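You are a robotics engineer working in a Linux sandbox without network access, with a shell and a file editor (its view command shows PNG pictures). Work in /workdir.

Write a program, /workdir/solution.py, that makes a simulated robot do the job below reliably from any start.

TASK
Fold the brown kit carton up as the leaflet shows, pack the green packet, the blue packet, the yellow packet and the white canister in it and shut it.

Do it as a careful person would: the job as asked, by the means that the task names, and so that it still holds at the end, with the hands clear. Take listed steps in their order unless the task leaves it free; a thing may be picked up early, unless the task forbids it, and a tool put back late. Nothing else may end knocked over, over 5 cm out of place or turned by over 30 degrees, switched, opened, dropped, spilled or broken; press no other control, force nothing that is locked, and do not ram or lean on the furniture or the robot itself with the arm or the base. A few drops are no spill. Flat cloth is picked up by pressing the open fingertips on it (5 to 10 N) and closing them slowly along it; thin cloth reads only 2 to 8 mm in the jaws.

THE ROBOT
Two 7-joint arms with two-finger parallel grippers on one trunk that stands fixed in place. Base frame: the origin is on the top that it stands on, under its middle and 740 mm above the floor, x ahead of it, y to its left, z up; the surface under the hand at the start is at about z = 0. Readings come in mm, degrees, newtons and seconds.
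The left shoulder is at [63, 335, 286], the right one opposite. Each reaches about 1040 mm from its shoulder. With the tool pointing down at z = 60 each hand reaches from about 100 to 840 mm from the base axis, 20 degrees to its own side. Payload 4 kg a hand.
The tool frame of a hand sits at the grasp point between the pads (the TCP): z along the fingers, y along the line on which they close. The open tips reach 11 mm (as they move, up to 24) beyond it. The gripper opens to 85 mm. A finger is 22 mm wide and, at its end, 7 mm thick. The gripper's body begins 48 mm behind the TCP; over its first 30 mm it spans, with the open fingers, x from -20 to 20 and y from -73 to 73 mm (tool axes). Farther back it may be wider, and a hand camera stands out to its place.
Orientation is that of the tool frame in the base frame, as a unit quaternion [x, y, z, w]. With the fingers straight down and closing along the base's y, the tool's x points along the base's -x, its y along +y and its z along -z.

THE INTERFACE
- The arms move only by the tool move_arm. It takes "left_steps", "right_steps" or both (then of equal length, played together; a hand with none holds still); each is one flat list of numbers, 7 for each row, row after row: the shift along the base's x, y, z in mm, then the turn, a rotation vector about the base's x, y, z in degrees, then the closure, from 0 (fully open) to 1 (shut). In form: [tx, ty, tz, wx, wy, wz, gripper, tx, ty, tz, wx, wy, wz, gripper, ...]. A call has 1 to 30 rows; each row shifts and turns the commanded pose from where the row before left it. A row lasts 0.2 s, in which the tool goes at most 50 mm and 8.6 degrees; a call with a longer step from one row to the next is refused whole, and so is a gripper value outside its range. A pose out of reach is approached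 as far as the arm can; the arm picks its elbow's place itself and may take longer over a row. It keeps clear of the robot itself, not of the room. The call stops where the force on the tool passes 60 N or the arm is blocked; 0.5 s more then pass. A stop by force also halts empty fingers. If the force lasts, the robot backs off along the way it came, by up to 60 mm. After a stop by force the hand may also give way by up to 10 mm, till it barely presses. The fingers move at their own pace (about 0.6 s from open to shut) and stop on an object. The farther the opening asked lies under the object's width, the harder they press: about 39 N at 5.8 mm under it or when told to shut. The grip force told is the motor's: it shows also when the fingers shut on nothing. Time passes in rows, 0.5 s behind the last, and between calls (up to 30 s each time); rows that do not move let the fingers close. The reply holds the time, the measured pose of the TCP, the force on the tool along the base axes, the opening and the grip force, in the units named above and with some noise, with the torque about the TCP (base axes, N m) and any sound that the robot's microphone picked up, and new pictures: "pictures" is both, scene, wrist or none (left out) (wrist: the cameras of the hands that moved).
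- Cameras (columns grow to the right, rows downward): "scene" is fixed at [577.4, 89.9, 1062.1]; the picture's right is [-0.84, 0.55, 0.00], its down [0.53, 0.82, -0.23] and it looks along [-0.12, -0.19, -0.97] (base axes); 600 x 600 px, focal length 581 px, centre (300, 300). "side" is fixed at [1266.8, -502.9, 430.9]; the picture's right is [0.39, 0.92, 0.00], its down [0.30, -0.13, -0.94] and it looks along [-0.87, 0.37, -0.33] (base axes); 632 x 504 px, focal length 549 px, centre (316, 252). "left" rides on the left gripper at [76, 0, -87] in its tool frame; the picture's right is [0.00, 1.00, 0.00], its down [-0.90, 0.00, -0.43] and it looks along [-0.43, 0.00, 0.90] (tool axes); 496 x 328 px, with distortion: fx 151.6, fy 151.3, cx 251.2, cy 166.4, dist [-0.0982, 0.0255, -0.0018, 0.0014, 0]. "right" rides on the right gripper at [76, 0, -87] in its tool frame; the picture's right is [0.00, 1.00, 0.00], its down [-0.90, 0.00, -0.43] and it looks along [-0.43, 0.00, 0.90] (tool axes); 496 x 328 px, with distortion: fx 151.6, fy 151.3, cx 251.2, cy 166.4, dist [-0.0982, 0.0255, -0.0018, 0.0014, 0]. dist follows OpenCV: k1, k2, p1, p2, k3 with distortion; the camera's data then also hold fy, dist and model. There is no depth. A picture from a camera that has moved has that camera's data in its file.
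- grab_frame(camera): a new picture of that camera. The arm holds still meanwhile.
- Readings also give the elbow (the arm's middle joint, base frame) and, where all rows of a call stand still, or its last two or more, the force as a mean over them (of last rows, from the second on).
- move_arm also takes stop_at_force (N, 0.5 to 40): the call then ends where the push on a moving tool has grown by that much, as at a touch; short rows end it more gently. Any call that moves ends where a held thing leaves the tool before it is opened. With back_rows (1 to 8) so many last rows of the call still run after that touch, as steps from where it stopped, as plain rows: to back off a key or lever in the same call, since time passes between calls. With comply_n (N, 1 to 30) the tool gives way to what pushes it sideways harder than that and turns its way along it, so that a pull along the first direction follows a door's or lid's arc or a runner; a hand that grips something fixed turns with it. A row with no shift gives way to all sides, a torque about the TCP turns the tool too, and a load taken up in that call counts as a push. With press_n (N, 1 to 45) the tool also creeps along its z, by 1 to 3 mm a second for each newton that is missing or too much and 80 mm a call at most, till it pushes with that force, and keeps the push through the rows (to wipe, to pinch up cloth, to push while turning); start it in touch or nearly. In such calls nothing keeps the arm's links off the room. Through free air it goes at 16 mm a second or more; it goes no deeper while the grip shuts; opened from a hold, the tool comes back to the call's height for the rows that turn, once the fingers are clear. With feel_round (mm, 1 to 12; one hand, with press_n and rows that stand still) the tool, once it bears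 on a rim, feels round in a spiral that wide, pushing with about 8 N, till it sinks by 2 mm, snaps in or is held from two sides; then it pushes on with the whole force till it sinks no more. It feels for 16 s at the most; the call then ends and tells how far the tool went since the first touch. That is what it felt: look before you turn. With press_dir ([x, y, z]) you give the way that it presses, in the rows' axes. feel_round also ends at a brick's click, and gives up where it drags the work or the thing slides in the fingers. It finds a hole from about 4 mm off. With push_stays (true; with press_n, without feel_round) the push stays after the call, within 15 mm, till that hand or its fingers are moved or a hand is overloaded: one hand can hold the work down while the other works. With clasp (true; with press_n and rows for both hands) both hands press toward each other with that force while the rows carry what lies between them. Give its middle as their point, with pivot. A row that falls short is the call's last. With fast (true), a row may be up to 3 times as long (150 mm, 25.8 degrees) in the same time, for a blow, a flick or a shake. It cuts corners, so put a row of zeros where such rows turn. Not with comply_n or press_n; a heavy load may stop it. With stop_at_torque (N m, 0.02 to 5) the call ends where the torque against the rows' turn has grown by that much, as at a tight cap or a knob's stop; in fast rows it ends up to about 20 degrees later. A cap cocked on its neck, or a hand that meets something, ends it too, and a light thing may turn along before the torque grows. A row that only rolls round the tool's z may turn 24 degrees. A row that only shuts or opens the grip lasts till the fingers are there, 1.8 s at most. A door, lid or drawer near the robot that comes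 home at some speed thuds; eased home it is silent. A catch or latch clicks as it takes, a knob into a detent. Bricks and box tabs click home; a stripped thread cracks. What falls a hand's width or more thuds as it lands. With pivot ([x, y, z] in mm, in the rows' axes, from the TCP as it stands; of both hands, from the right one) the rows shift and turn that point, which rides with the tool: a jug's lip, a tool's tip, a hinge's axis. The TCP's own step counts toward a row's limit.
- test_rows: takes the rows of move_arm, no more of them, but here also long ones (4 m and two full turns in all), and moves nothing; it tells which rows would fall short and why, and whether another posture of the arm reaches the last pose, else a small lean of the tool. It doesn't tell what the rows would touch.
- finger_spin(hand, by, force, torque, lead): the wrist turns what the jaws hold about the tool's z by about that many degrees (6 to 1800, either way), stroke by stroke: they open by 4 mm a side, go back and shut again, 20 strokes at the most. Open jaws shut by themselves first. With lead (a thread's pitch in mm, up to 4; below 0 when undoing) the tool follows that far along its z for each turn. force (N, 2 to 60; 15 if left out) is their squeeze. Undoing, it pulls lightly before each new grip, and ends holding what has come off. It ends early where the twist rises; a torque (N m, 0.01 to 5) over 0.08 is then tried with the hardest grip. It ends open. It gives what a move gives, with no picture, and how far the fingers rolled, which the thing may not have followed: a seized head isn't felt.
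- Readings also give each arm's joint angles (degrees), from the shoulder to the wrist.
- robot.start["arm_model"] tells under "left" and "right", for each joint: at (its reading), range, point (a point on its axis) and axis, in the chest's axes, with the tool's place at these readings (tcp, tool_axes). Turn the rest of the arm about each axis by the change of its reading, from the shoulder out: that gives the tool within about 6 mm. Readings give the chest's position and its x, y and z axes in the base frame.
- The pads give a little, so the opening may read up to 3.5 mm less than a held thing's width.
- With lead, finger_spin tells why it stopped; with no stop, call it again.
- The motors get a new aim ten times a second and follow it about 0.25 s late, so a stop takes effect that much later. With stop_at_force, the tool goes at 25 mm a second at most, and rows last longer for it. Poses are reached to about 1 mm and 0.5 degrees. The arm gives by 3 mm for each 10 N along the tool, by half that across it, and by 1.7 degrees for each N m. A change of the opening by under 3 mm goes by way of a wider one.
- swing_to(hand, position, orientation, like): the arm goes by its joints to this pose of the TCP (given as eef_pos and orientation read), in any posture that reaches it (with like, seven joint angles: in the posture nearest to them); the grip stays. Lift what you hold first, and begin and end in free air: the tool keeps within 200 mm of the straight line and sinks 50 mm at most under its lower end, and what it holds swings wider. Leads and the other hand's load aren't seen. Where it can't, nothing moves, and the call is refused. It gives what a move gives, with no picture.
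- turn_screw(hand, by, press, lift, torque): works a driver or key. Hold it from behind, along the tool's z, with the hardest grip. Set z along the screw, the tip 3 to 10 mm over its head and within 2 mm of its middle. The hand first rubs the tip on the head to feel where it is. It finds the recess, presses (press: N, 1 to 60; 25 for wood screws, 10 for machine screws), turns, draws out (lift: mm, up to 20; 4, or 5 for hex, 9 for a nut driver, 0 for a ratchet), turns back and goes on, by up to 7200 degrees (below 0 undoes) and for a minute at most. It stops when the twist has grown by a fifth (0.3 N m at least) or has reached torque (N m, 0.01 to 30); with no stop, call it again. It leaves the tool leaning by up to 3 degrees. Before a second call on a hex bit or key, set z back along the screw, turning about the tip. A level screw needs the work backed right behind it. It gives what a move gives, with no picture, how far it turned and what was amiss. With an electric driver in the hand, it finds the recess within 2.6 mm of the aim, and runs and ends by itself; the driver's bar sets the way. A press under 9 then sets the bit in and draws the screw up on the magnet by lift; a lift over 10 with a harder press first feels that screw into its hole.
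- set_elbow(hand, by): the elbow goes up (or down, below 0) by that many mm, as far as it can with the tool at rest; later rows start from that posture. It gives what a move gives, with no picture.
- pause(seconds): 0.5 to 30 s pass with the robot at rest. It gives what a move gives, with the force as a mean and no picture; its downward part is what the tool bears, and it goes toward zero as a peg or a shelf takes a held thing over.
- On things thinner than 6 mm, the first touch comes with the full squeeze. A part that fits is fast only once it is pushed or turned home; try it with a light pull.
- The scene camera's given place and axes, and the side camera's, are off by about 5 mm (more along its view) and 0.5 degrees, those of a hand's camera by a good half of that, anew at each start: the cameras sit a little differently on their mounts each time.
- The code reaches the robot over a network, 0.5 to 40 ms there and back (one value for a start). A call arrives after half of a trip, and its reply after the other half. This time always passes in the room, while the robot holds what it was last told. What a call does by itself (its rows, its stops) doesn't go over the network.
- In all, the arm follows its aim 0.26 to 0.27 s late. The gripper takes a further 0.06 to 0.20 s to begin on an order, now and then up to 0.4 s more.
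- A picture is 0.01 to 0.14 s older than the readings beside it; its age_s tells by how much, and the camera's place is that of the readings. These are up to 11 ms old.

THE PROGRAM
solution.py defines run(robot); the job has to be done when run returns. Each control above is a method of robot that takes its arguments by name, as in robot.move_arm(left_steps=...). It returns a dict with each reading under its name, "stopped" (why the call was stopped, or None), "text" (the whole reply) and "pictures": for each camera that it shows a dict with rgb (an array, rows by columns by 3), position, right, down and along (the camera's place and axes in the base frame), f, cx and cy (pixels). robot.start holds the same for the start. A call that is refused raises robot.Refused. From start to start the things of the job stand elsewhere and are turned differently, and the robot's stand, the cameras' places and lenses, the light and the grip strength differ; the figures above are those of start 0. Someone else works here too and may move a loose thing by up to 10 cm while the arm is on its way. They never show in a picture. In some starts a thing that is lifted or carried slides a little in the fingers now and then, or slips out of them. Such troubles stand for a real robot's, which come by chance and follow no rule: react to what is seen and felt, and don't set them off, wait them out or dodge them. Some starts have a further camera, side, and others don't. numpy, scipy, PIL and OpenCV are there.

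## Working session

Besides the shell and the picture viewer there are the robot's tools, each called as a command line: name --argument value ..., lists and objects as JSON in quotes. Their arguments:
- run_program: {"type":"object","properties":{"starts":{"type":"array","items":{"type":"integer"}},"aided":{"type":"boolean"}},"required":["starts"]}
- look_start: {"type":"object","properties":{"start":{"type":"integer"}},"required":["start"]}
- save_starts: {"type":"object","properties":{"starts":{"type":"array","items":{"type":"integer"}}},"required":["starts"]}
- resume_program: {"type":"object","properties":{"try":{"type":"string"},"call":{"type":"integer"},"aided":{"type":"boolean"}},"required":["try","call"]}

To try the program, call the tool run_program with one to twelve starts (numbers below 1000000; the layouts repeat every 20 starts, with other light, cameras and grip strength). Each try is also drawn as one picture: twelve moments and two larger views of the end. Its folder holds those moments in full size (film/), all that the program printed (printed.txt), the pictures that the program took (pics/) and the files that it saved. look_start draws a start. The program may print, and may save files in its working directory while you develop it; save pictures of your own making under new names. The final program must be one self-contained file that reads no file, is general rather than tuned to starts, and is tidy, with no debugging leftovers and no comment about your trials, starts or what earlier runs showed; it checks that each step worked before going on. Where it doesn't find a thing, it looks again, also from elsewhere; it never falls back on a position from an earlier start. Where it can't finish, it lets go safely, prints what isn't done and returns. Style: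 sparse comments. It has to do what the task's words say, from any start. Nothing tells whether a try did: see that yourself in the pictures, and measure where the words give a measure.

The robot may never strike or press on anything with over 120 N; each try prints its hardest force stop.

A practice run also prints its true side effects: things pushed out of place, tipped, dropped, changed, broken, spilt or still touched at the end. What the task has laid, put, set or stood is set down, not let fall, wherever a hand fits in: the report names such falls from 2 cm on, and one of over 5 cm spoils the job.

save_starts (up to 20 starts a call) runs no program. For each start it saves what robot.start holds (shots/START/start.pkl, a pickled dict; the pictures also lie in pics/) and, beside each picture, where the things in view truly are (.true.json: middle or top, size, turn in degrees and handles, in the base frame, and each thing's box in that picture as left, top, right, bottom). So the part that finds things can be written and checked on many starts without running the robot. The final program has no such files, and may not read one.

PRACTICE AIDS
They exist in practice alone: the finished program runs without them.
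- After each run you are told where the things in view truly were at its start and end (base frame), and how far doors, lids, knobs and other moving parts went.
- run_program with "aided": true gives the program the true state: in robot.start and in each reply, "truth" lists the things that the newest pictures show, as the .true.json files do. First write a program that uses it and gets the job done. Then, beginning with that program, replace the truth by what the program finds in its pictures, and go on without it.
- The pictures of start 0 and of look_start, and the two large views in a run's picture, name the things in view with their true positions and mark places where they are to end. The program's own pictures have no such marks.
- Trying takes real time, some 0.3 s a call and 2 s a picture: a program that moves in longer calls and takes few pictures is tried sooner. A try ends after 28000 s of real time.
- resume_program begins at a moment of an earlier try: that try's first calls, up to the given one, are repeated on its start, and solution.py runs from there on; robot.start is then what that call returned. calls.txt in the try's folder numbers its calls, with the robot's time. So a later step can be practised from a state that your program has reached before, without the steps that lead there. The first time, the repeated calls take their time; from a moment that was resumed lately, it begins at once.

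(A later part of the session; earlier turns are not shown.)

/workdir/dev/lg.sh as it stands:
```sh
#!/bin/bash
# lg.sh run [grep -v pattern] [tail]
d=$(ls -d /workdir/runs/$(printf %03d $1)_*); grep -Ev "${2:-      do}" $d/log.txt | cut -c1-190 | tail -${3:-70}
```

```bash
cd /workdir; sed -n 1,330p src/p6_job.py
```

```text
# ---------------------------------------------------------------- the job

LOCKED = {"front": 90, "top": 90, "inner": 90, **{("side", s): 89 for s in SIGNS},
          **{("ear", 1, s): 90 for s in SIGNS}}
SHUT = {"back": 89, "lid": 91, "flap": 88, **{("wing", s): 89 for s in SIGNS}}


def thing_corners(name, place):
    return apply(on_table(*place), at_height(thing_outline(name), 0))


def thing_radius(name):
    return norm(thing_outline(name)).max()


def slide_routes(start, goal):
    """Ways to slide the carton from one place to another, each as a list of places."""
    spin = wrap(goal[2] - start[2])
    spins = [spin, spin - 360 * np.sign(spin)] if abs(spin) > 120 else [spin]
    for spin, pivot in itertools.product(spins, (-110, 68, -250) if abs(spin) > 5 else (0,)):
        a, b = (apply(on_table(*place), pivot * X) for place in (start, goal))
        shares = np.linspace(0, 1, 3 + int(max(norm(b - a) / 45, abs(spin) / 10)))
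        yield [vec(*(a + t * (b - a) - pivot * turn(Z, start[2] + t * spin) @ X)[:2], start[2] + t * spin) for t in shares]


class Job:
    def __init__(self, robot):
        self.planner = Planner(robot.start)
        self.hands = Hands(robot, self.planner)
        self.eyes = Eyes(self.hands)
        self.carton = self.table = self.stage = None
        self.things, self.packed = {}, []
        self.parked = set()

    def steps(self):
        return [
            ("finding the things", self.survey),
            *[("folding the sides", self.fold, ("side", s), 10, 79) for s in SIGNS],
            *[("folding the ears", self.fold_ear, ("ear", end, s)) for end in SIGNS for s in SIGNS],
            ("raising the front wall", self.roll_front),
            ("locking the front wall", self.lock_front),
            *[("creasing the wings", self.fold, ("wing", s), 5, 76) for s in SIGNS],
            ("creasing the flap", self.fold, "flap", 0, 30),
            ("loosening the back wall", self.loosen_back),
            ("raising the back wall", self.raise_back),
            *[(f"packing the {name}", self.pack, name) for name in THINGS],
            ("shutting the lid", self.shut),
        ]

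    def attempt(self, action, *arguments):
        for tries_left in (3, 2, 1, 0):
            try:
                return action(*arguments)
            except Setback as setback:
                print(f"Setback: {setback}")
                self.withdraw()
                if not tries_left:
                    raise GiveUp(str(setback)) from setback

    def let_go(self):
        for hand in HANDS:
            try:
                self.withdraw(hand)
            except Setback as setback:
                print(f"The {hand} hand stays where it is: {setback}")

    # ------------------------------------------------------------ getting about

    def obstacles(self):
        """Balls on the parts of the carton that stand higher than its walls."""
        points = [np.zeros((1, 3))]
        for slab in self.carton.slabs().values() if self.carton else ():
            points += [slab[1], (slab[1] + np.roll(slab[1], 1, 0)) / 2, slab[1].mean(0, keepdims=True)]
        points = np.vstack(points)
        points = np.vstack([points[:1], points[points[:, 2] > 60]])
        return np.column_stack([points, np.full(len(points), 6)])

    def placed(self, target):
        return Aim(self.carton.frame @ target.T, target.gap)

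    def do(self, hand, path, **how):
        return self.hands.move({hand: [self.placed(target) for target in path]}, **how)

    def go(self, hand, q, target=None):
        self.parked.discard(hand)
        self.hands.travel(hand, q, self.obstacles(), target)

    def one_hand(self, paths, cost=0):
        obstacles = {hand: np.vstack([self.obstacles(), self.hands.balls(other(hand))]) for hand in HANDS}
        return self.planner.one_hand(np.stack(paths), obstacles, cost)

    def rise(self, hand, z=HOVER):
        """Let go of any card and lift the fingertips straight up."""
        target = self.hands.aims[hand]
        if self.hands.width(hand) > target.gap + 1.5:
            target = Aim(target.T, min(85, self.hands.width(hand) + 16))
            self.hands.set_gap(hand, target.gap)
        below = z + TIP - target.T[2, 3]
        if below > 15:
            self.hands.move({hand: [raised(target, below)]}, settle=0)

    def park(self, hand):
        arm = self.planner.arms[hand]
        postures = [arm.poised(arm.side * bearing, 330, 375) for bearing in (40, 70, 100, 15)]
        hidden = np.arange(4.0)
        if self.carton and "scene" in self.eyes.cameras:
            eye = vec(*self.hands.robot.start["pictures"]["scene"]["position"])
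            spots = [self.carton.corners()[::3]] + [thing_corners(*thing) for thing in self.things.values()]
            sight = eye + np.linspace(0.3, 1, 20)[:, None, None] * (np.vstack(spots) - eye)
            hidden += [(ball_gap(np.swapaxes(sight, 0, 1), np.zeros(20), arm.balls(q), RADII) < 15).sum() for q in postures]
        self.go(hand, postures[hidden.argmin()])
        self.parked.add(hand)

    def withdraw(self, *order):
        busy = [hand for hand in order or sorted(HANDS, key=lambda h: -self.hands.pose(h)[2, 3]) if hand not in self.parked]
        for hand in busy:
            self.rise(hand)
            self.park(hand)

    # ------------------------------------------------------------ looking

    def look_from(self, posture_of):
        """Views from each hand's camera in the given postures; the hands are parked again afterwards."""
        views = []
        for hand in HANDS:
            for q in posture_of(hand):
                self.go(hand, q)
                views += self.eyes.look([hand])
            self.withdraw(hand)
        return views

    def postures_over(self, hand, spot, sides, z):
        """For each side on which the camera is to be, the posture that gets the hand nearest over a spot."""
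        offsets = vec(*itertools.product(range(-150, 151, 50), range(-200, 201, 50)))
        obstacles = np.vstack([self.obstacles(), self.hands.balls(other(hand))])
        for side in sides:
            paths = np.stack([[pose(upright(side), vec(*spot[:2] + d, z) - 30 * side)] for d in offsets])
            score, q, _ = self.planner.rate(hand, paths, obstacles)
            best = (np.minimum(score, 20) - 0.05 * norm(offsets)).argmax()
            if score[best] > 5:
                yield q[best, 0]

    def survey(self):
        self.planner.leaflet, self.planner.floor, self.carton = None, 275, None
        for hand in HANDS:
            self.rise(hand, 335)
        self.withdraw()
        views = self.eyes.look()
        arms = self.planner.arms
        for posts in (((95, 330), (-5, 380)), ((60, 500), (-30, 480)), ((130, 330), (15, 540))):
            views += self.look_from(lambda h: [arms[h].poised(arms[h].side * bearing, r, 380) for bearing, r in posts])
            carton = find_carton(views, Carton((0, 0, 0)))
            leaflet = carton and find_leaflet(views, carton)
            if leaflet is not None:
                break
        if carton is None:
            raise Setback("the carton is not to be seen")
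        self.carton, self.planner.leaflet = carton, leaflet
        self.planner.floor = 55
        centre, across = apply(carton.frame, -60 * X), carton.frame[:3, 1]
        views += self.look_from(lambda hand: self.postures_over(hand, centre, (across, -across), 190))
        for view in views:
            view.sort_out(leaflet)
        self.carton, agreement = fit_carton(views, carton, calibrate=True, reaches=(12, 6, 3, 2))
        if agreement < 0.7:
            raise Setback("the pictures of the blank disagree")
        self.note_things(views)
        standing = [apply(self.carton.frame, at_height(rectangle(-270, 150, -85, 85), 0))[:, :2]]
        standing += [ball[:2] + rectangle(-30, 30, -30, 30) for ball in self.planner.fixed]
        standing += [thing_corners(*thing)[:, :2] for thing in self.things.values()]
        if leaflet is not None:
            standing.append(apply(leaflet, at_height(rectangle(-180, 180, -90, -20), 0))[:, :2])
        self.table = Table(np.vstack(standing))

    def note_things(self, views, names=THINGS):
        found = find_things(views, self.carton, [name for name in names if name not in self.packed])
        self.things.update({name: (name, place) for name, place in found.items()})
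        return found

    def look(self, cameras=None, scan=()):
        """Bring the carton's model up to date. The bends in scan are searched over their whole range."""
        views = self.eyes.look(cameras)
        carton = self.carton
        for _ in range(2):
            carton, agreement = fit_carton(views, carton, [name for name, bend in carton.bends.items() if bend])
            for name in scan:
                models = [carton.bent({name: bend}) for bend in np.arange(0.1, 115, 8)]
                carton = models[choose(views, models)]
            if scan:
                carton, agreement = fit_carton(views, carton, [name for name, bend in carton.bends.items() if bend])
            if agreement > 0.45:
                self.carton = carton
                return views
            carton = find_carton(views, self.carton)
            if carton is None:
                break
        raise Setback("the carton is not as expected")

    def look_close(self, cameras=None):
        """Look with the hands at work; it is a setback if the carton has been moved meanwhile."""
        place = self.carton.place
        self.look(cameras)
        if norm(self.carton.place[:2] - place[:2]) > 25 or abs(wrap(self.carton.place[2] - place[2])) > 10:
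            raise Setback("the carton has moved")

    def look_round(self, scan=()):
        self.withdraw()
        self.note_things(self.look(scan=scan))

    def search_for(self, name):
        """Look for a thing from over its last known place, and then from all round the carton."""
        spots = [self.things[name][1]] if name in self.things else []
        spots += [apply(self.carton.frame, vec(x, y, 0)) for x, y in ((0, 0), (0, 280), (0, -280), (-300, 0), (280, 0))]
        for spot in spots:
            views = self.look_from(lambda hand: itertools.islice(self.postures_over(hand, spot, (X, Y, -Y), 300), 1))
            if name in self.note_things(views):
                return
        raise GiveUp(f"the {name} is not to be seen")

    # ------------------------------------------------------------ making room

    def table_under(self, points):
        """Feel for the table wherever it is not yet known to be."""
        while True:
            doubt = self.table.doubt(points)
            if not 0 < doubt.max() < np.inf:
                return doubt.max() == 0
            spot = points[doubt.argmax(), :2]
            paths = [[aim(vec(*spot, z), upright(side)) for z in (HOVER, 12, -6)] for side in (X, -X, Y, -Y)]
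            way = self.one_hand([poses(path) for path in paths])
            there = False
            if way.score > 0:
                hover, near, below = paths[way.index]
                self.go(way.hand, way.q[0], hover)
                there = self.hands.move({way.hand: [raised(near, 20)]}) or self.hands.move({way.hand: [below]}, touch=4)
                self.withdraw()
            self.table.learn(spot, there)

    def footprints(self, places):
        """Convex outlines of the carton at these places: one for the tray, one for the lid."""
        corners = self.carton.moved((0, 0, 0)).corners()
        parts = [at_height(hull(corners[side]), 0) for side in (corners[:, 0] > -128, corners[:, 0] < -70)]
        return [[apply(on_table(*place), part)[:, :2] for part in parts] for place in places]

    def clearances(self, parts):
        """The gap from each part of a footprint to the robot's three feet and to the leaflet."""
        feet = vec((0, 0), *[arm.shoulder[:2] for arm in self.planner.arms.values()])
        gaps = [outside(part, feet) - 50 for part in parts]
        if self.planner.leaflet is not None:
            stand = apply(self.planner.leaflet, at_height(STAND, 0))[:, :2]
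            gaps += [[min(outside(part, stand).min(), outside(stand, part).min()) - 15] for part in parts]
        return np.concatenate(gaps)

    def keep_out(self, stage, route):
        """A function that tells how far points are from the carton's way and from where fingers will come down."""
        prints = self.footprints(route)
        zones = [hull(np.vstack([a[i], b[i]])) for a, b in zip(prints, prints[1:] + prints[-1:]) for i in range(2)]
        fingers = apply(on_table(*route[-1]), at_height(stage.fingers, 0))[:, :2]
        margin = 12 if len(route) > 1 else 2

        def distance(points):
            card = np.min([outside(zone, points) for zone in zones], 0) - margin
            return np.minimum(card, norm(points[..., None, :2] - fingers).min(-1) - 16 - margin)
        return distance

    def in_the_way(self, distance):
        return [name for name, thing in self.things.items() if distance(thing_corners(*thing)).min() < 0]

    def way_to(self, place):
        """A route to a place that meets nothing fixed, with the hand and the grip that can take the carton along."""
        tools = wall_grips() if self.carton.bends["inner"] > 60 else [Press((0, 0), u, 0, 1) for u in (X, -X, Y, -Y)]
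        for route in slide_routes(self.carton.place, place):
            gaps = vec(*map(self.clearances, self.footprints(route)))
            if (gaps >= np.minimum(gaps[0] - 3, 10)).all():
                frames = [on_table(*p) for p in route]
                way = self.one_hand([[frames[0] @ t.keys[0].T] + [f @ t.keys[1].T for f in frames] +
                                     [frames[-1] @ t.keys[0].T] for t in tools], np.linspace(0, 4, len(tools)))
                if way.score > 0:
                    return route, way, tools[way.index]
        return None

    def best_station(self, stage, steps, ratings):
        """Where the carton should lie for these steps, and how to get it there."""
        here = self.carton.place
        yaws = np.arange(-180, 180, 15) if self.carton.bends["inner"] > 60 else [here[2]]
        places = [here] + [vec(x, y, yaw) for x in range(200, 600, 35) for y in range(-300, 301, 40) for yaw in yaws]
        support = np.stack([apply(on_table(*place), at_height(stage.support, 0)) for place in places])
        doubts = self.table.doubt(support.reshape(-1, 3)).reshape(len(places), -1).max(1)
        moves = vec(*places) - here
        costs = 0.03 * doubts + 0.01 * norm(moves[:, :2]) + 0.01 * np.abs(wrap(moves[:, 2])) + 2 * moves.any(1)
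        best = 3 - costs[np.isfinite(costs)].max(), None, None
        for i in np.argsort(costs):
            place, score = places[i], 20
            if score - costs[i] <= best[0]:
                break
            if self.clearances(self.footprints([place])[0])[stage.clear].min() < 20:
                continue
            for name in list(steps):
                key = name, *place
                if key not in ratings:
                    ratings[key] = stage.steps[name].plan(self.planner, self.carton.moved(place))[0].score
                score = min(score, ratings[key])
                if score < 3 or score - costs[i] <= best[0]:
                    steps.insert(0, steps.pop(steps.index(name)))
                    break
            else:
                passage = self.way_to(place) if i else ([here], None, None)
                if passage:
                    value = score - costs[i] - len(self.in_the_way(self.keep_out(stage, passage[0])))
                    best = max(best, (value, place, passage), key=lambda entry: entry[0])
        if best[1] is None:
            raise GiveUp("there is no place where both hands can work on the carton")
        return best[1], best[2]

    def settle(self, stage):
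        """Slide the carton to where the hands can do this stage."""
        ratings = {}
        while True:
            place, (route, _, _) = self.best_station(stage, list(stage.steps), ratings)
            if self.table_under(apply(on_table(*place), at_height(stage.support, 0))):
                break
        self.clear(stage, route)
        if len(route) > 1:
            self.slide(place)
            self.look_round()

    def slide(self, place):
        passage = self.way_to(place)
```

```bash
cd /workdir; sed -n 331,662p src/p6_job.py
```

```text
        if passage is None:
            raise Setback("the carton cannot be slid there")
        route, way, tool = passage
        self.go(way.hand, way.q[0], self.placed(tool.keys[0]))
        self.look_close()
        if isinstance(tool, Press):
            self.press(way.hand, tool, 6)
        else:
            self.grip_wall(way.hand, tool)
        hold = np.linalg.inv(on_table(*route[0])) @ self.hands.aims[way.hand].T
        self.hands.move({way.hand: [Aim(on_table(*p) @ hold, 0) for p in route]}, step=25)
        self.carton = self.carton.moved(route[-1])

    def clear(self, stage, route):
        """Take the things that lie in the carton's or the fingers' way to a free spot."""
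        distance = self.keep_out(stage, route)
        for _ in range(8):
            names = self.in_the_way(distance)
            if not names:
                return
            self.set_aside(names[0], distance)
        raise Setback("things keep lying in the way")

    def set_aside(self, name, distance):
        start = self.things[name][1]
        spots = vec(*itertools.product(range(0, 800, 25), range(-750, 751, 25)))
        room = distance(spots) - thing_radius(name) - 12
        for spot in [place for n, place in self.things.values() if n != name]:
            room = np.minimum(room, norm(spots - spot[:2]) - 85)
        room = np.minimum(room, norm(spots[:, None] - self.planner.fixed[:, :2]).min(1) - 190)
        if self.planner.leaflet is not None:
            room = np.minimum(room, leaflet_distance(self.planner.leaflet, at_height(spots, 60)) - 110)
        spots, room = spots[room > 0], room[room > 0]
        pads = spots[:, None] + rectangle(-30, 30, -30, 30)
        for _ in range(12):
            doubt = self.table.doubt(pads.reshape(-1, 2)).reshape(-1, 4).max(1)
            cost = norm(spots - start[:2]) - 2 * np.minimum(room, 25) + 2 * doubt + 60 * (doubt > 0)
            if not np.isfinite(cost).any():
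                break
            i = cost.argmin()
            targets = [(*spots[i], start[2] + spin) for spin in (0, 45, -45, 90)]
            if self.plan_carry(name, targets, True) and self.table_under(pads[i]):
                self.carry(name, targets, 0, True)
                self.look_round()
                return
            spots, room, pads = (np.delete(array, i, 0) for array in (spots, room, pads))
        if self.carton.bends["inner"] < 60:
            raise GiveUp(f"there is no free spot for the {name}")
        self.pack(name)

    # ------------------------------------------------------------ carrying things

    def finger_room(self, name, centre, axes, gap):
        """How far the open fingers stay from other things and from standing card."""
        block = vec(*itertools.product((-11, 0, 11), (-gap / 2 - 7, -gap / 2, gap / 2, gap / 2 + 7), (0,)))
        fingers = centre + block @ axes.T
        shapes = [thing_corners(*thing) for n, thing in self.things.items() if n != name]
        shapes += [slab.reshape(-1, 3) for n, slab in self.carton.slabs().items() if slab[..., 2].max() > 9]
        return min([outside(hull(shape), fingers).min() for shape in shapes], default=50)

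    def plan_carry(self, name, targets, lengthwise):
        """The hand and the path that take a thing to one of these places; lengthwise grips only where allowed."""
        thing, (x, y, yaw) = THINGS[name], self.things[name][1]
        grips = [(spin, thing.width, 0) for spin in ((0, 180) if thing.length > thing.width else range(0, 360, 30))]
        if lengthwise and thing.length > thing.width:
            grips += [(spin, thing.length, 8) for spin in (90, 270)]
        back, side, _ = apply(np.linalg.inv(self.carton.frame), vec(x, y, 0))
        detour = []
        if self.carton.bends["back"] > 20 and back < -30 and not -72 < back < 72 > abs(side):
            wide = np.copysign(max(abs(side), 200), side)
            detour = list(apply(self.carton.frame, vec((back, wide, 0), (20, np.copysign(170, side), 0))))
        options = []
        for (spin, width, cost), (to_x, to_y, to_yaw) in itertools.product(grips, targets):
            axes = upright(turn(Z, yaw + spin) @ X)
            rooms = {gap: self.finger_room(name, vec(x, y, 0), axes, gap) for gap in (width + 24, width + 12)}
            gap = max(rooms, key=lambda g: min(rooms[g], 5))
            for swing in {wrap(to_yaw + half - yaw - spin * (thing.length == thing.width)) for half in (0, 180)}:
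                if rooms[gap] > 1 and abs(swing) < 140:
                    stops = vec((x, y, 0), *detour, (to_x, to_y, 0))
                    way = np.r_[0, np.cumsum(norm(np.diff(stops, axis=0)) + 1)]
                    aloft = [aim(vec(*[np.interp(t * way[-1], way, c) for c in stops.T[:2]], 72),
                                 turn(Z, t * swing) @ axes) for t in np.linspace(0, 1, 9)]
                    keys = [raised(aloft[0], 50), raised(aloft[0], -66), *aloft, raised(aloft[-1], -66)]
                    options.append((keys, width, gap, cost + max(0, 8 - rooms[gap]) + abs(swing) / 45))
        if options:
            way = self.one_hand([poses(option[0]) for option in options], vec(*[option[3] for option in options]))
            if way.score + options[way.index][3] > -2:
                return way, *options[way.index][:3]
        return None

    def carry(self, name, targets, floor, lengthwise=False):
        """Pick a thing up and set it down at one of the targets, on a floor at this height."""
        hand = None
        for _ in range(4):
            plan = self.plan_carry(name, targets, lengthwise)
            if plan is None:
                raise Setback(f"the {name} cannot be gripped where it lies")
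            way, (hover, down, *aloft, land), width, gap = plan
            if way.hand == hand and norm(difference(self.hands.aims[hand].T, hover.T)[0]) < 12 > norm(
                    difference(self.hands.aims[hand].T, hover.T)[1]):
                break
            if hand and way.hand != hand:
                self.withdraw()
            hand = way.hand
            self.go(hand, way.q[0], Aim(hover.T, gap))
            if name not in self.note_things(self.look()):
                self.withdraw()
                self.search_for(name)
                hand = None
        else:
            raise Setback(f"the {name} does not lie still")
        self.hands.move({hand: [Aim(hover.T, gap), Aim(raised(down, 26).T, gap)]})
        if self.hands.move({hand: [Aim(down.T, gap)]}, touch=5):
            raise Setback(f"a finger came down on something beside the {name}")
        self.hands.set_gap(hand, 0)
        if abs(self.hands.width(hand) + 1.5 - width) > 3.5:
            raise Setback(f"the jaws did not get the {name} alone")
        try:
            self.hands.move({hand: aloft[:1] * 2 + aloft + aloft[-1:]}, step=35)
            if self.hands.width(hand) < width - 8:
                raise Setback(f"the {name} slipped out")
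            self.hands.move({hand: [raised(land, floor + 38)]})
        finally:
            if self.hands.width(hand) > 8:
                T = self.hands.aims[hand].T
                self.hands.move({hand: [raised(Aim(T, 0), land.T[2, 3] + floor - 4 - T[2, 3])]}, touch=3)
                self.hands.set_gap(hand, self.hands.width(hand) + 11)
        self.things[name] = name, vec(*targets[0])
        self.rise(hand)
        return hand

    def is_inside(self, name, place):
        x, y, _ = np.abs(apply(np.linalg.inv(self.carton.frame), thing_corners(name, place))).max(0)
        return x < 70 and y < 84

    def pack(self, name):
        if name in self.packed:
            return
        self.withdraw()
        if name not in self.note_things(self.look()):
            self.search_for(name)
        if not self.is_inside(*self.things[name]):
            slot = apply(self.carton.frame, vec(*THINGS[name].slot, 0))
            targets = [(*slot[:2], self.carton.place[2])]
            if self.plan_carry(name, targets, False) is None:
                self.set_aside(name, lambda points: self.keep_out(LID_STAGE, [self.carton.place])(points) - 50)
            hand = self.carry(name, targets, CARD)
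            found = self.note_things(self.look([hand, "scene"]), [name])
            self.withdraw()
            if name not in found:
                self.search_for(name)
            if not self.is_inside(*self.things[name]):
                raise Setback(f"the {name} is not in the carton")
        self.packed.append(name)
        del self.things[name]

    # ------------------------------------------------------------ folding

    def press(self, hand, tool, depth=17):
        self.do(hand, [tool.at(z) for z in (14, 8, *np.linspace(CARD, CARD - depth, 7))])
        if self.hands.force(hand)[2] < 0.8 * depth:
            raise Setback("the fingers find no support under the card")

    def grip_wall(self, hand, tool):
        self.do(hand, [tool.at(68, 62, 40), tool.at(68, 28, 40)], step=20)
        self.hands.set_gap(hand, 0)
        if not 6 < self.hands.width(hand) < 13:
            raise Setback("the jaws did not get the front wall")

    def approach(self, name):
        """Make room for a step and bring the holding hand over its spot."""
        stage = TRAY_STAGE if name in TRAY_STEPS else LID_STAGE
        self.withdraw()
        if stage is not self.stage or stage.steps[name].plan(self.planner, self.carton)[0].score < 2:
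            self.settle(stage)
            self.stage = stage
        self.clear(stage, [self.carton.place])
        step = stage.steps[name]
        hold, work = step.plan(self.planner, self.carton)
        if hold.score < 0:
            raise Setback("the hands cannot reach the carton")
        self.go(hold.hand, hold.q[0], self.placed(step.holds[hold.index].keys[0]))
        self.look_close([hold.hand, "scene"])
        return hold.hand, step.holds[hold.index], work, step.works[work.index]

    def engage(self, name):
        """Hold the carton with one hand and bring the other over its work."""
        holder, hold, work, tool = self.approach(name)
        if isinstance(hold, Press):
            self.press(holder, hold)
        elif isinstance(hold, Tuck):
            self.do(holder, [hold.corner.at(69, z, 0) for z in (66, 60, 57, 54, 51, 48, 45)])
        else:
            self.grip_wall(holder, hold)
        self.go(work.hand, work.q[0], self.placed(tool.keys[0]))
        self.look_close()
        return holder, hold, work.hand, tool

    def loosen(self, hand, tool, force, rise, shrink=0):
        """Bend a flat panel for the first time: press on its edge and let friction carry it up."""
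        r = tool.length

        def push():
            return self.hands.force(hand) @ self.carton.frame[:3, :3] @ tool.out

        self.do(hand, [tool.at(r + 10, 40)], settle=0)
        for _ in range(3):
            bite = force / 1.6 - 2
            self.do(hand, [tool.at(r + d, z) for d, z in ((10, 12), (10, 3), (9, -1), (6, -1), (0, -1), (-bite, -1))])
            for _ in range(4):
                if abs(push() - force) < 1.8:
                    break
                bite += np.clip((force - push()) / 1.6, -6, 6)
                self.do(hand, [tool.at(r - bite, -1)])
            self.do(hand, [tool.at(np.sqrt(r * r - z * z) - bite - shrink * (z / rise) ** 2, z)
                           for z in np.linspace(0, rise, 7)[1:]])
            carried = push() > 3
            self.do(hand, [tool.at(r + 8, rise)])
            if carried:
                self.carton = self.carton.bent({tool.name: 3})
                self.look_close([hand, other(hand), "scene"])
                return
        raise Setback("the fingers slide off the card's edge")

    def check_bend(self, name, expected, least):
        self.carton = self.carton.bent({name: expected})
        self.look_round([name])
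        if self.carton.bends[name] < least:
            raise Setback(f"the crease keeps only {self.carton.bends[name]:.0f} degrees")

    def fold(self, name, dwell, least):
        holder, _, hand, tool = self.engage(name)
        if self.carton.bends[name] < 10:
            self.loosen(hand, tool, 15, 0.46 * tool.length)
        self.do(hand, tool.path)
        self.carton = self.carton.bent({name: least + 6})
        if dwell:
            self.hands.pause(dwell)
        self.do(hand, tool.leave, step=15)
        self.withdraw(hand, holder)
        self.check_bend(name, least + 6, least)

    def fold_ear(self, name):
        holder, _, hand, tool = self.engage(name)
        self.do(hand, tool.path)
        self.hands.pause(3)
        self.do(hand, tool.leave)
        self.withdraw(hand, holder)
        self.check_bend(name, 88, 68)

    def roll_front(self):
        holder, _, hand, tool = self.engage("front")
        if self.carton.bends["front"] < 10:
            self.loosen(hand, tool, 11, 50, 3)
        self.do(hand, tool.path + tool.push[:4])
        for target in tool.push[4:]:
            if norm(self.hands.force(hand)) < 12:
                self.do(hand, [target], step=6)
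        self.hands.pause(3)
        self.do(hand, tool.leave, step=15)
        self.carton = self.carton.bent({"top": 55, "inner": 16})
        self.check_bend("front", 52, 30)

    def lock_front(self):
        holder, _, hand, tool = self.engage("inner")
        self.do(hand, tool.path[:2])
        self.do(hand, tool.path[2:4], step=8)
        self.do(hand, tool.path[4:], step=4)
        self.withdraw(holder)
        self.hands.heard = ""
        self.do(hand, tool.down, step=4)
        self.do(hand, tool.finish[:1], settle=4)
        self.do(hand, tool.finish[1:], step=3, settle=4)
        width, clicked = self.hands.width(hand), "click" in self.hands.heard
        self.do(hand, [tool.at(68, 12, 30)], settle=3)
        self.do(hand, [tool.at(68, HOVER, 30)])
        self.withdraw()
        if width > 11.5 and not clicked:
            raise Setback("the tabs did not go home")
        self.carton = self.carton.bent(LOCKED)
        self.look_round()

    def loosen_back(self):
        holder, _, hand, tool = self.engage("pinch")
        self.do(hand, [tool.at(0, 55, 60), tool.at(0, 55), tool.at(0, 55), tool.at(0, 25)])
        self.do(hand, [tool.at(0, 0)], settle=4)
        self.do(hand, [tool.at(angle, 0) for angle in range(5, 46, 5)])
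        self.do(hand, [tool.at(45, 55)], settle=3)
        self.do(hand, [tool.at(45, 55, 55)])
        self.withdraw(hand, holder)
        self.check_bend("back", 10, 4)

    def raise_back(self):
        holder, _, hand, tool = self.engage("back")
        self.do(hand, tool.path)
        self.do(hand, [tool.at(60, 200, 25), tool.at(200, 200, 25)], step=25)
        self.carton = self.carton.bent({"back": 45})
        self.withdraw(hand, holder)
        self.check_bend("back", 45, 25)

    def shut(self):
        front, jaws, rear, lid = self.engage("lid")
        self.do(rear, lid.path)
        self.do(rear, lid.push, step=12)
        self.do(front, [jaws.corner.at(69, 66, 0), jaws.corner.at(100, 66, 0), jaws.corner.at(100, 130, 0),
                        *[jaws.at(41, 125, 70)] * 3, jaws.at(41, 105, 70), jaws.at(40, 92, 70)])
        back = Lid(lid.flip, jaws.y)
        self.do(rear, [lid.behind(75, 140, 25, 50.7), lid.at(5, 100, 25), back.at(14, 60, 20), back.at(12, 35, 7),
                       back.at(4, 35, 7), back.at(1, 35, 7)], step=20)
        for x, z in ((69, 85), (62, 79), (55, 75), (50, 73), (49, 70), (50, 67), (52, 64), (57, 62), (64, 60), (70, 57), (72, 54), (72, 52)):
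            self.do(front, [jaws.at(x - 35, z, 70)])
            if self.hands.force(front)[2] > 20:
                raise Setback("the flap does not go in")
        self.hands.pause(10)
        self.do(front, [jaws.at(37, HOVER, 70)], step=15)
        self.do(rear, [back.at(15, 35, 7), back.at(15, HOVER, 7)])
        self.carton = self.carton.bent(SHUT)
        self.withdraw()
        self.check_bend("lid", 91, 84)


def run(robot):
    job = Job(robot)
    steps = job.steps()
    for done, (_, action, *arguments) in enumerate(steps):
        try:
            job.attempt(action, *arguments)
        except (GiveUp, Setback) as reason:
            job.let_go()
            print(f"Gave up because {reason}. Not done: {', '.join(dict.fromkeys(step[0] for step in steps[done:]))}.")
            return
    print("The carton is folded, packed and shut.")
```

```bash
cd /workdir; dev/lg.sh 45 xxx 75; ls runs/045_start18 runs/045_start18/film; sed -n 255,330p runs/045_start18/calls.txt | cut -c1-150 | grep -v grab
```

```text
  191 378s look a0.99 [441. -88.  37.] err [-0.6 -0.3  0. ] e+-=88/90
    things g:1/1 b:1/3 y:1/1 w:1/-0
STEP 5 call 191 t=378 real=361 folding the ears ('ear', -1, 1)
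  195 385s look a0.99 [440. -87.  37.] err [-0.8  0.1  0.2]
      do 196 r [ -1.1 -28.2   6. ] F [-8.  4. 33.] w0.3
  203 398s look a0.98 [441. -87.  37.] err [-0.8  0.6  0.2] e++=87/88
  engage right left Press F [-9. -1. 32.]
  ! 204 move_arm ['stopped in row 26 (left hand): the held thing left the tool; the commanded pose is now the measured one']
      do 205 l [-41.5  81.8  12.8] F [-1. -0.  0.] w23.4
      do 207 l [-41.   74.  109.9] F [ 0.  1. -0.] w38.7
  215 422s look a0.98 [443. -87.  37.] err [-0.9 -0.3 -0. ] e-+=89/88
    things g:1/-0 b:1/-1 y:0/1 w:1/-0
STEP 6 call 215 t=422 real=403 folding the ears ('ear', -1, -1)
  220 435s look a0.98 [443. -87.  37.] err [-1.2  0.1 -0. ]
      do 221 l [ 0.  28.   6.3] F [ 0.  6. 33.] w0.0
  227 443s look a0.98 [443. -87.  37.] err [-0.7  0.2 -0. ]
  engage left right Press F [-3.  4. 32.]
      do 228 r [-41.5 -82.3  13.1] F [0. 0. 0.] w22.9
      do 230 r [-38.5 -73.3 109.7] F [-1.  0. -1.] w38.0
  238 468s look a0.99 [443. -86.  37.] err [-0.2 -0.   0.1] e--=89/88
    things g:1/-0 b:1/-1 y:0/1 w:1/-0
STEP 7 call 238 t=468 real=443 raising the front wall
  242 477s look a0.95 [442. -86.  37.] err [-0.3  0.7  0.2]
      do 243 r [-15.8   5.2   6. ] F [-8. -0. 41.] w0.0
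  249 485s look a0.97 [443. -85.  37.] err [-1.2  0.6  0.2]
  engage right left Press F [-7. -4. 40.]
      do 250 l [196.6   0.8  40. ] F [1. 0. 1.] w0.0
      do 251 l [186.1   0.2  -0.4] F [5. 0. 0.] w0.0
      do 252 l [186.3   0.3   0.6] F [ 9. -1. -1.] w0.0
      do 253 l [186.3   0.3   0.6] F [9. 0. 0.] w0.0
      do 254 l [160.6   0.2  50.4] F [-0. -1.  0.] w0.0
      do 255 l [193.7  -1.6  48.4] F [-0.  0.  1.] w0.0
      do 256 l [186.6  -0.6  -0.3] F [6. 0. 1.] w0.0
      do 257 l [186.5  -0.6   0.1] F [11. -1.  0.] w0.0
      do 258 l [167.2  -0.7  51.6] F [ 6. -0.  1.] w0.0
      do 259 l [193.5   1.3  50.6] F [-0.  0. -1.] w0.0
  262 502s look a0.91 [443. -85.  37.] err [-0.8  0.6  0.3] to=0/5
      do 264 l [49.5 -1.3 66.4] F [3. 0. 3.] w0.0
      do 265 l [47.1 -1.3 62.1] F [4. 4. 8.] w0.0
      do 266 l [45.8 -1.7 58.8] F [ 2.  8. 17.] w0.0
      do 268 l [126.7   0.  119.8] F [-0.  1.  0.] w0.0
  276 532s look a0.98 [444. -86.  37.] err [-0.3 -0.9 -0.1] fr=53/52 to=9/37 in=31/1
    things g:1/0 b:1/-0 y:0/1 w:1/-0
STEP 8 call 276 t=532 real=511 locking the front wall
  279 540s look a0.89 [443. -85.  37.] err [-0.8  0.4  0.1]
      do 280 r [-16.1   4.5   6. ] F [-9. -1. 38.] w0.0
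  287 550s look a0.94 [443. -85.  37.] err [-0.6  0.5  0.2] to=18/37 in=24/1
  engage right left Press F [-6. -6. 38.]
      do 288 l [138.2  -1.6  65.6] F [ 1. -3.  4.] w55.6
      do 289 l [64.2 -0.1 51.3] F [1. 1. 2.] w56.3
      do 290 l [55.9 -1.3 30.6] F [1. 0. 6.] w35.0
  ! 293 move_arm ['stopped in row 5 (left hand): the held thing left the tool; the commanded pose is now the measured one']
      do 294 l [66.7 -2.1 19.7] F [-1.  2.  8.] w30.4
      do 295 l [70.3 -2.7 20.7] F [-0. -0. 10.] w25.9
      do 296 l [70.6 -2.9 18.7] F [-1.  3. 14.] w13.0
      do 297 l [70.9 -0.8 12.4] F [ 0. -0. -1.] w29.6
      do 298 l [ 72.   -1.2 111.5] F [ 0.  0. -0.] w29.6
PRINT Setback: the tabs did not go home
  303 583s look a0.69 [447. -84.  37.] err [-0.7  1.3  0.1] fr=52/89 to=18/71 in=24/103 s+=90/88 e-+=91/87 s-=88/88
      do 304 r [-15.5   5.4   5.9] F [-7. -1. 39.] w0.0
  311 593s look a0.72 [447. -85.  37.] err [-0.7  1.1  0.1] fr=66/89 e-+=96/87 e--=72/87
  engage right left Press F [-5. -5. 38.]
      do 312 l [133.6   1.7  63.9] F [-1.  0.  1.] w55.0
      do 313 l [66.6  0.  52.8] F [2. 2. 3.] w55.2
      do 314 l [58.2  0.2 30. ] F [2. 3. 4.] w42.4
      do 317 l [65.7  0.  13.3] F [ 0. -1.  0.] w25.5
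      do 318 l [67.9 -0.6 15.1] F [-1.  2.  7.] w17.1
      do 319 l [68.6 -0.4 11.5] F [0. 0. 2.] w9.2
      do 320 l [67.   0.2 11.9] F [ 0. -0.  0.] w30.6
      do 321 l [ 66.   -0.  110.8] F [ 0.  1. -0.] w30.6
  ! 322 swing_to ['heard: thud']
PRINT Setback: the carton is not as expected
PRINT Setback: the carton is not as expected
PRINT Setback: the carton is not as expected
PRINT FAILED 8 locking the front wall [] GiveUp('the carton is not as expected')
runs/045_start18:
calls.txt
film
film.png
log.txt
pics
printed.txt
solution.py
state.pkl

runs/045_start18/film:
00_0s.png
01_44s.png
02_101s.png
03_169s.png
04_232s.png
05_308s.png
06_378s.png
07_423s.png
08_468s.png
09_540s.png
10_593s.png
11_642s.png
255 494.8 s move_arm
256 497.0 s move_arm
257 498.2 s move_arm
258 500.3 s move_arm
259 501.5 s move_arm
263 508.6 s move_arm
264 511.4 s move_arm
265 512.8 s move_arm
266 514.1 s move_arm
267 517.7 s pause
268 520.6 s move_arm
269 523.4 s swing_to
270 526.1 s swing_to
271 527.4 s move_arm
272 532.1 s swing_to
277 539.9 s swing_to
280 543.5 s move_arm
281 545.7 s swing_to
282 547.7 s swing_to
283 549.5 s move_arm
288 551.9 s move_arm
289 554.9 s move_arm
290 557.4 s move_arm
291 558.7 s move_arm
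292 563.3 s swing_to
293 564.7 s move_arm
294 566.5 s move_arm
295 568.0 s move_arm
296 570.0 s move_arm
297 571.4 s move_arm
298 572.9 s move_arm
299 575.6 s swing_to
300 578.3 s swing_to
301 583.2 s swing_to
304 586.9 s move_arm
305 589.1 s swing_to
306 591.2 s swing_to
307 592.9 s move_arm
312 595.5 s move_arm
313 598.5 s move_arm
314 601.1 s move_arm
315 602.5 s move_arm
316 607.2 s swing_to
317 609.2 s move_arm
318 610.7 s move_arm
319 612.7 s move_arm
320 614.1 s move_arm
321 615.6 s move_arm
322 618.3 s swing_to
323 620.8 s swing_to
328 626.5 s swing_to
```

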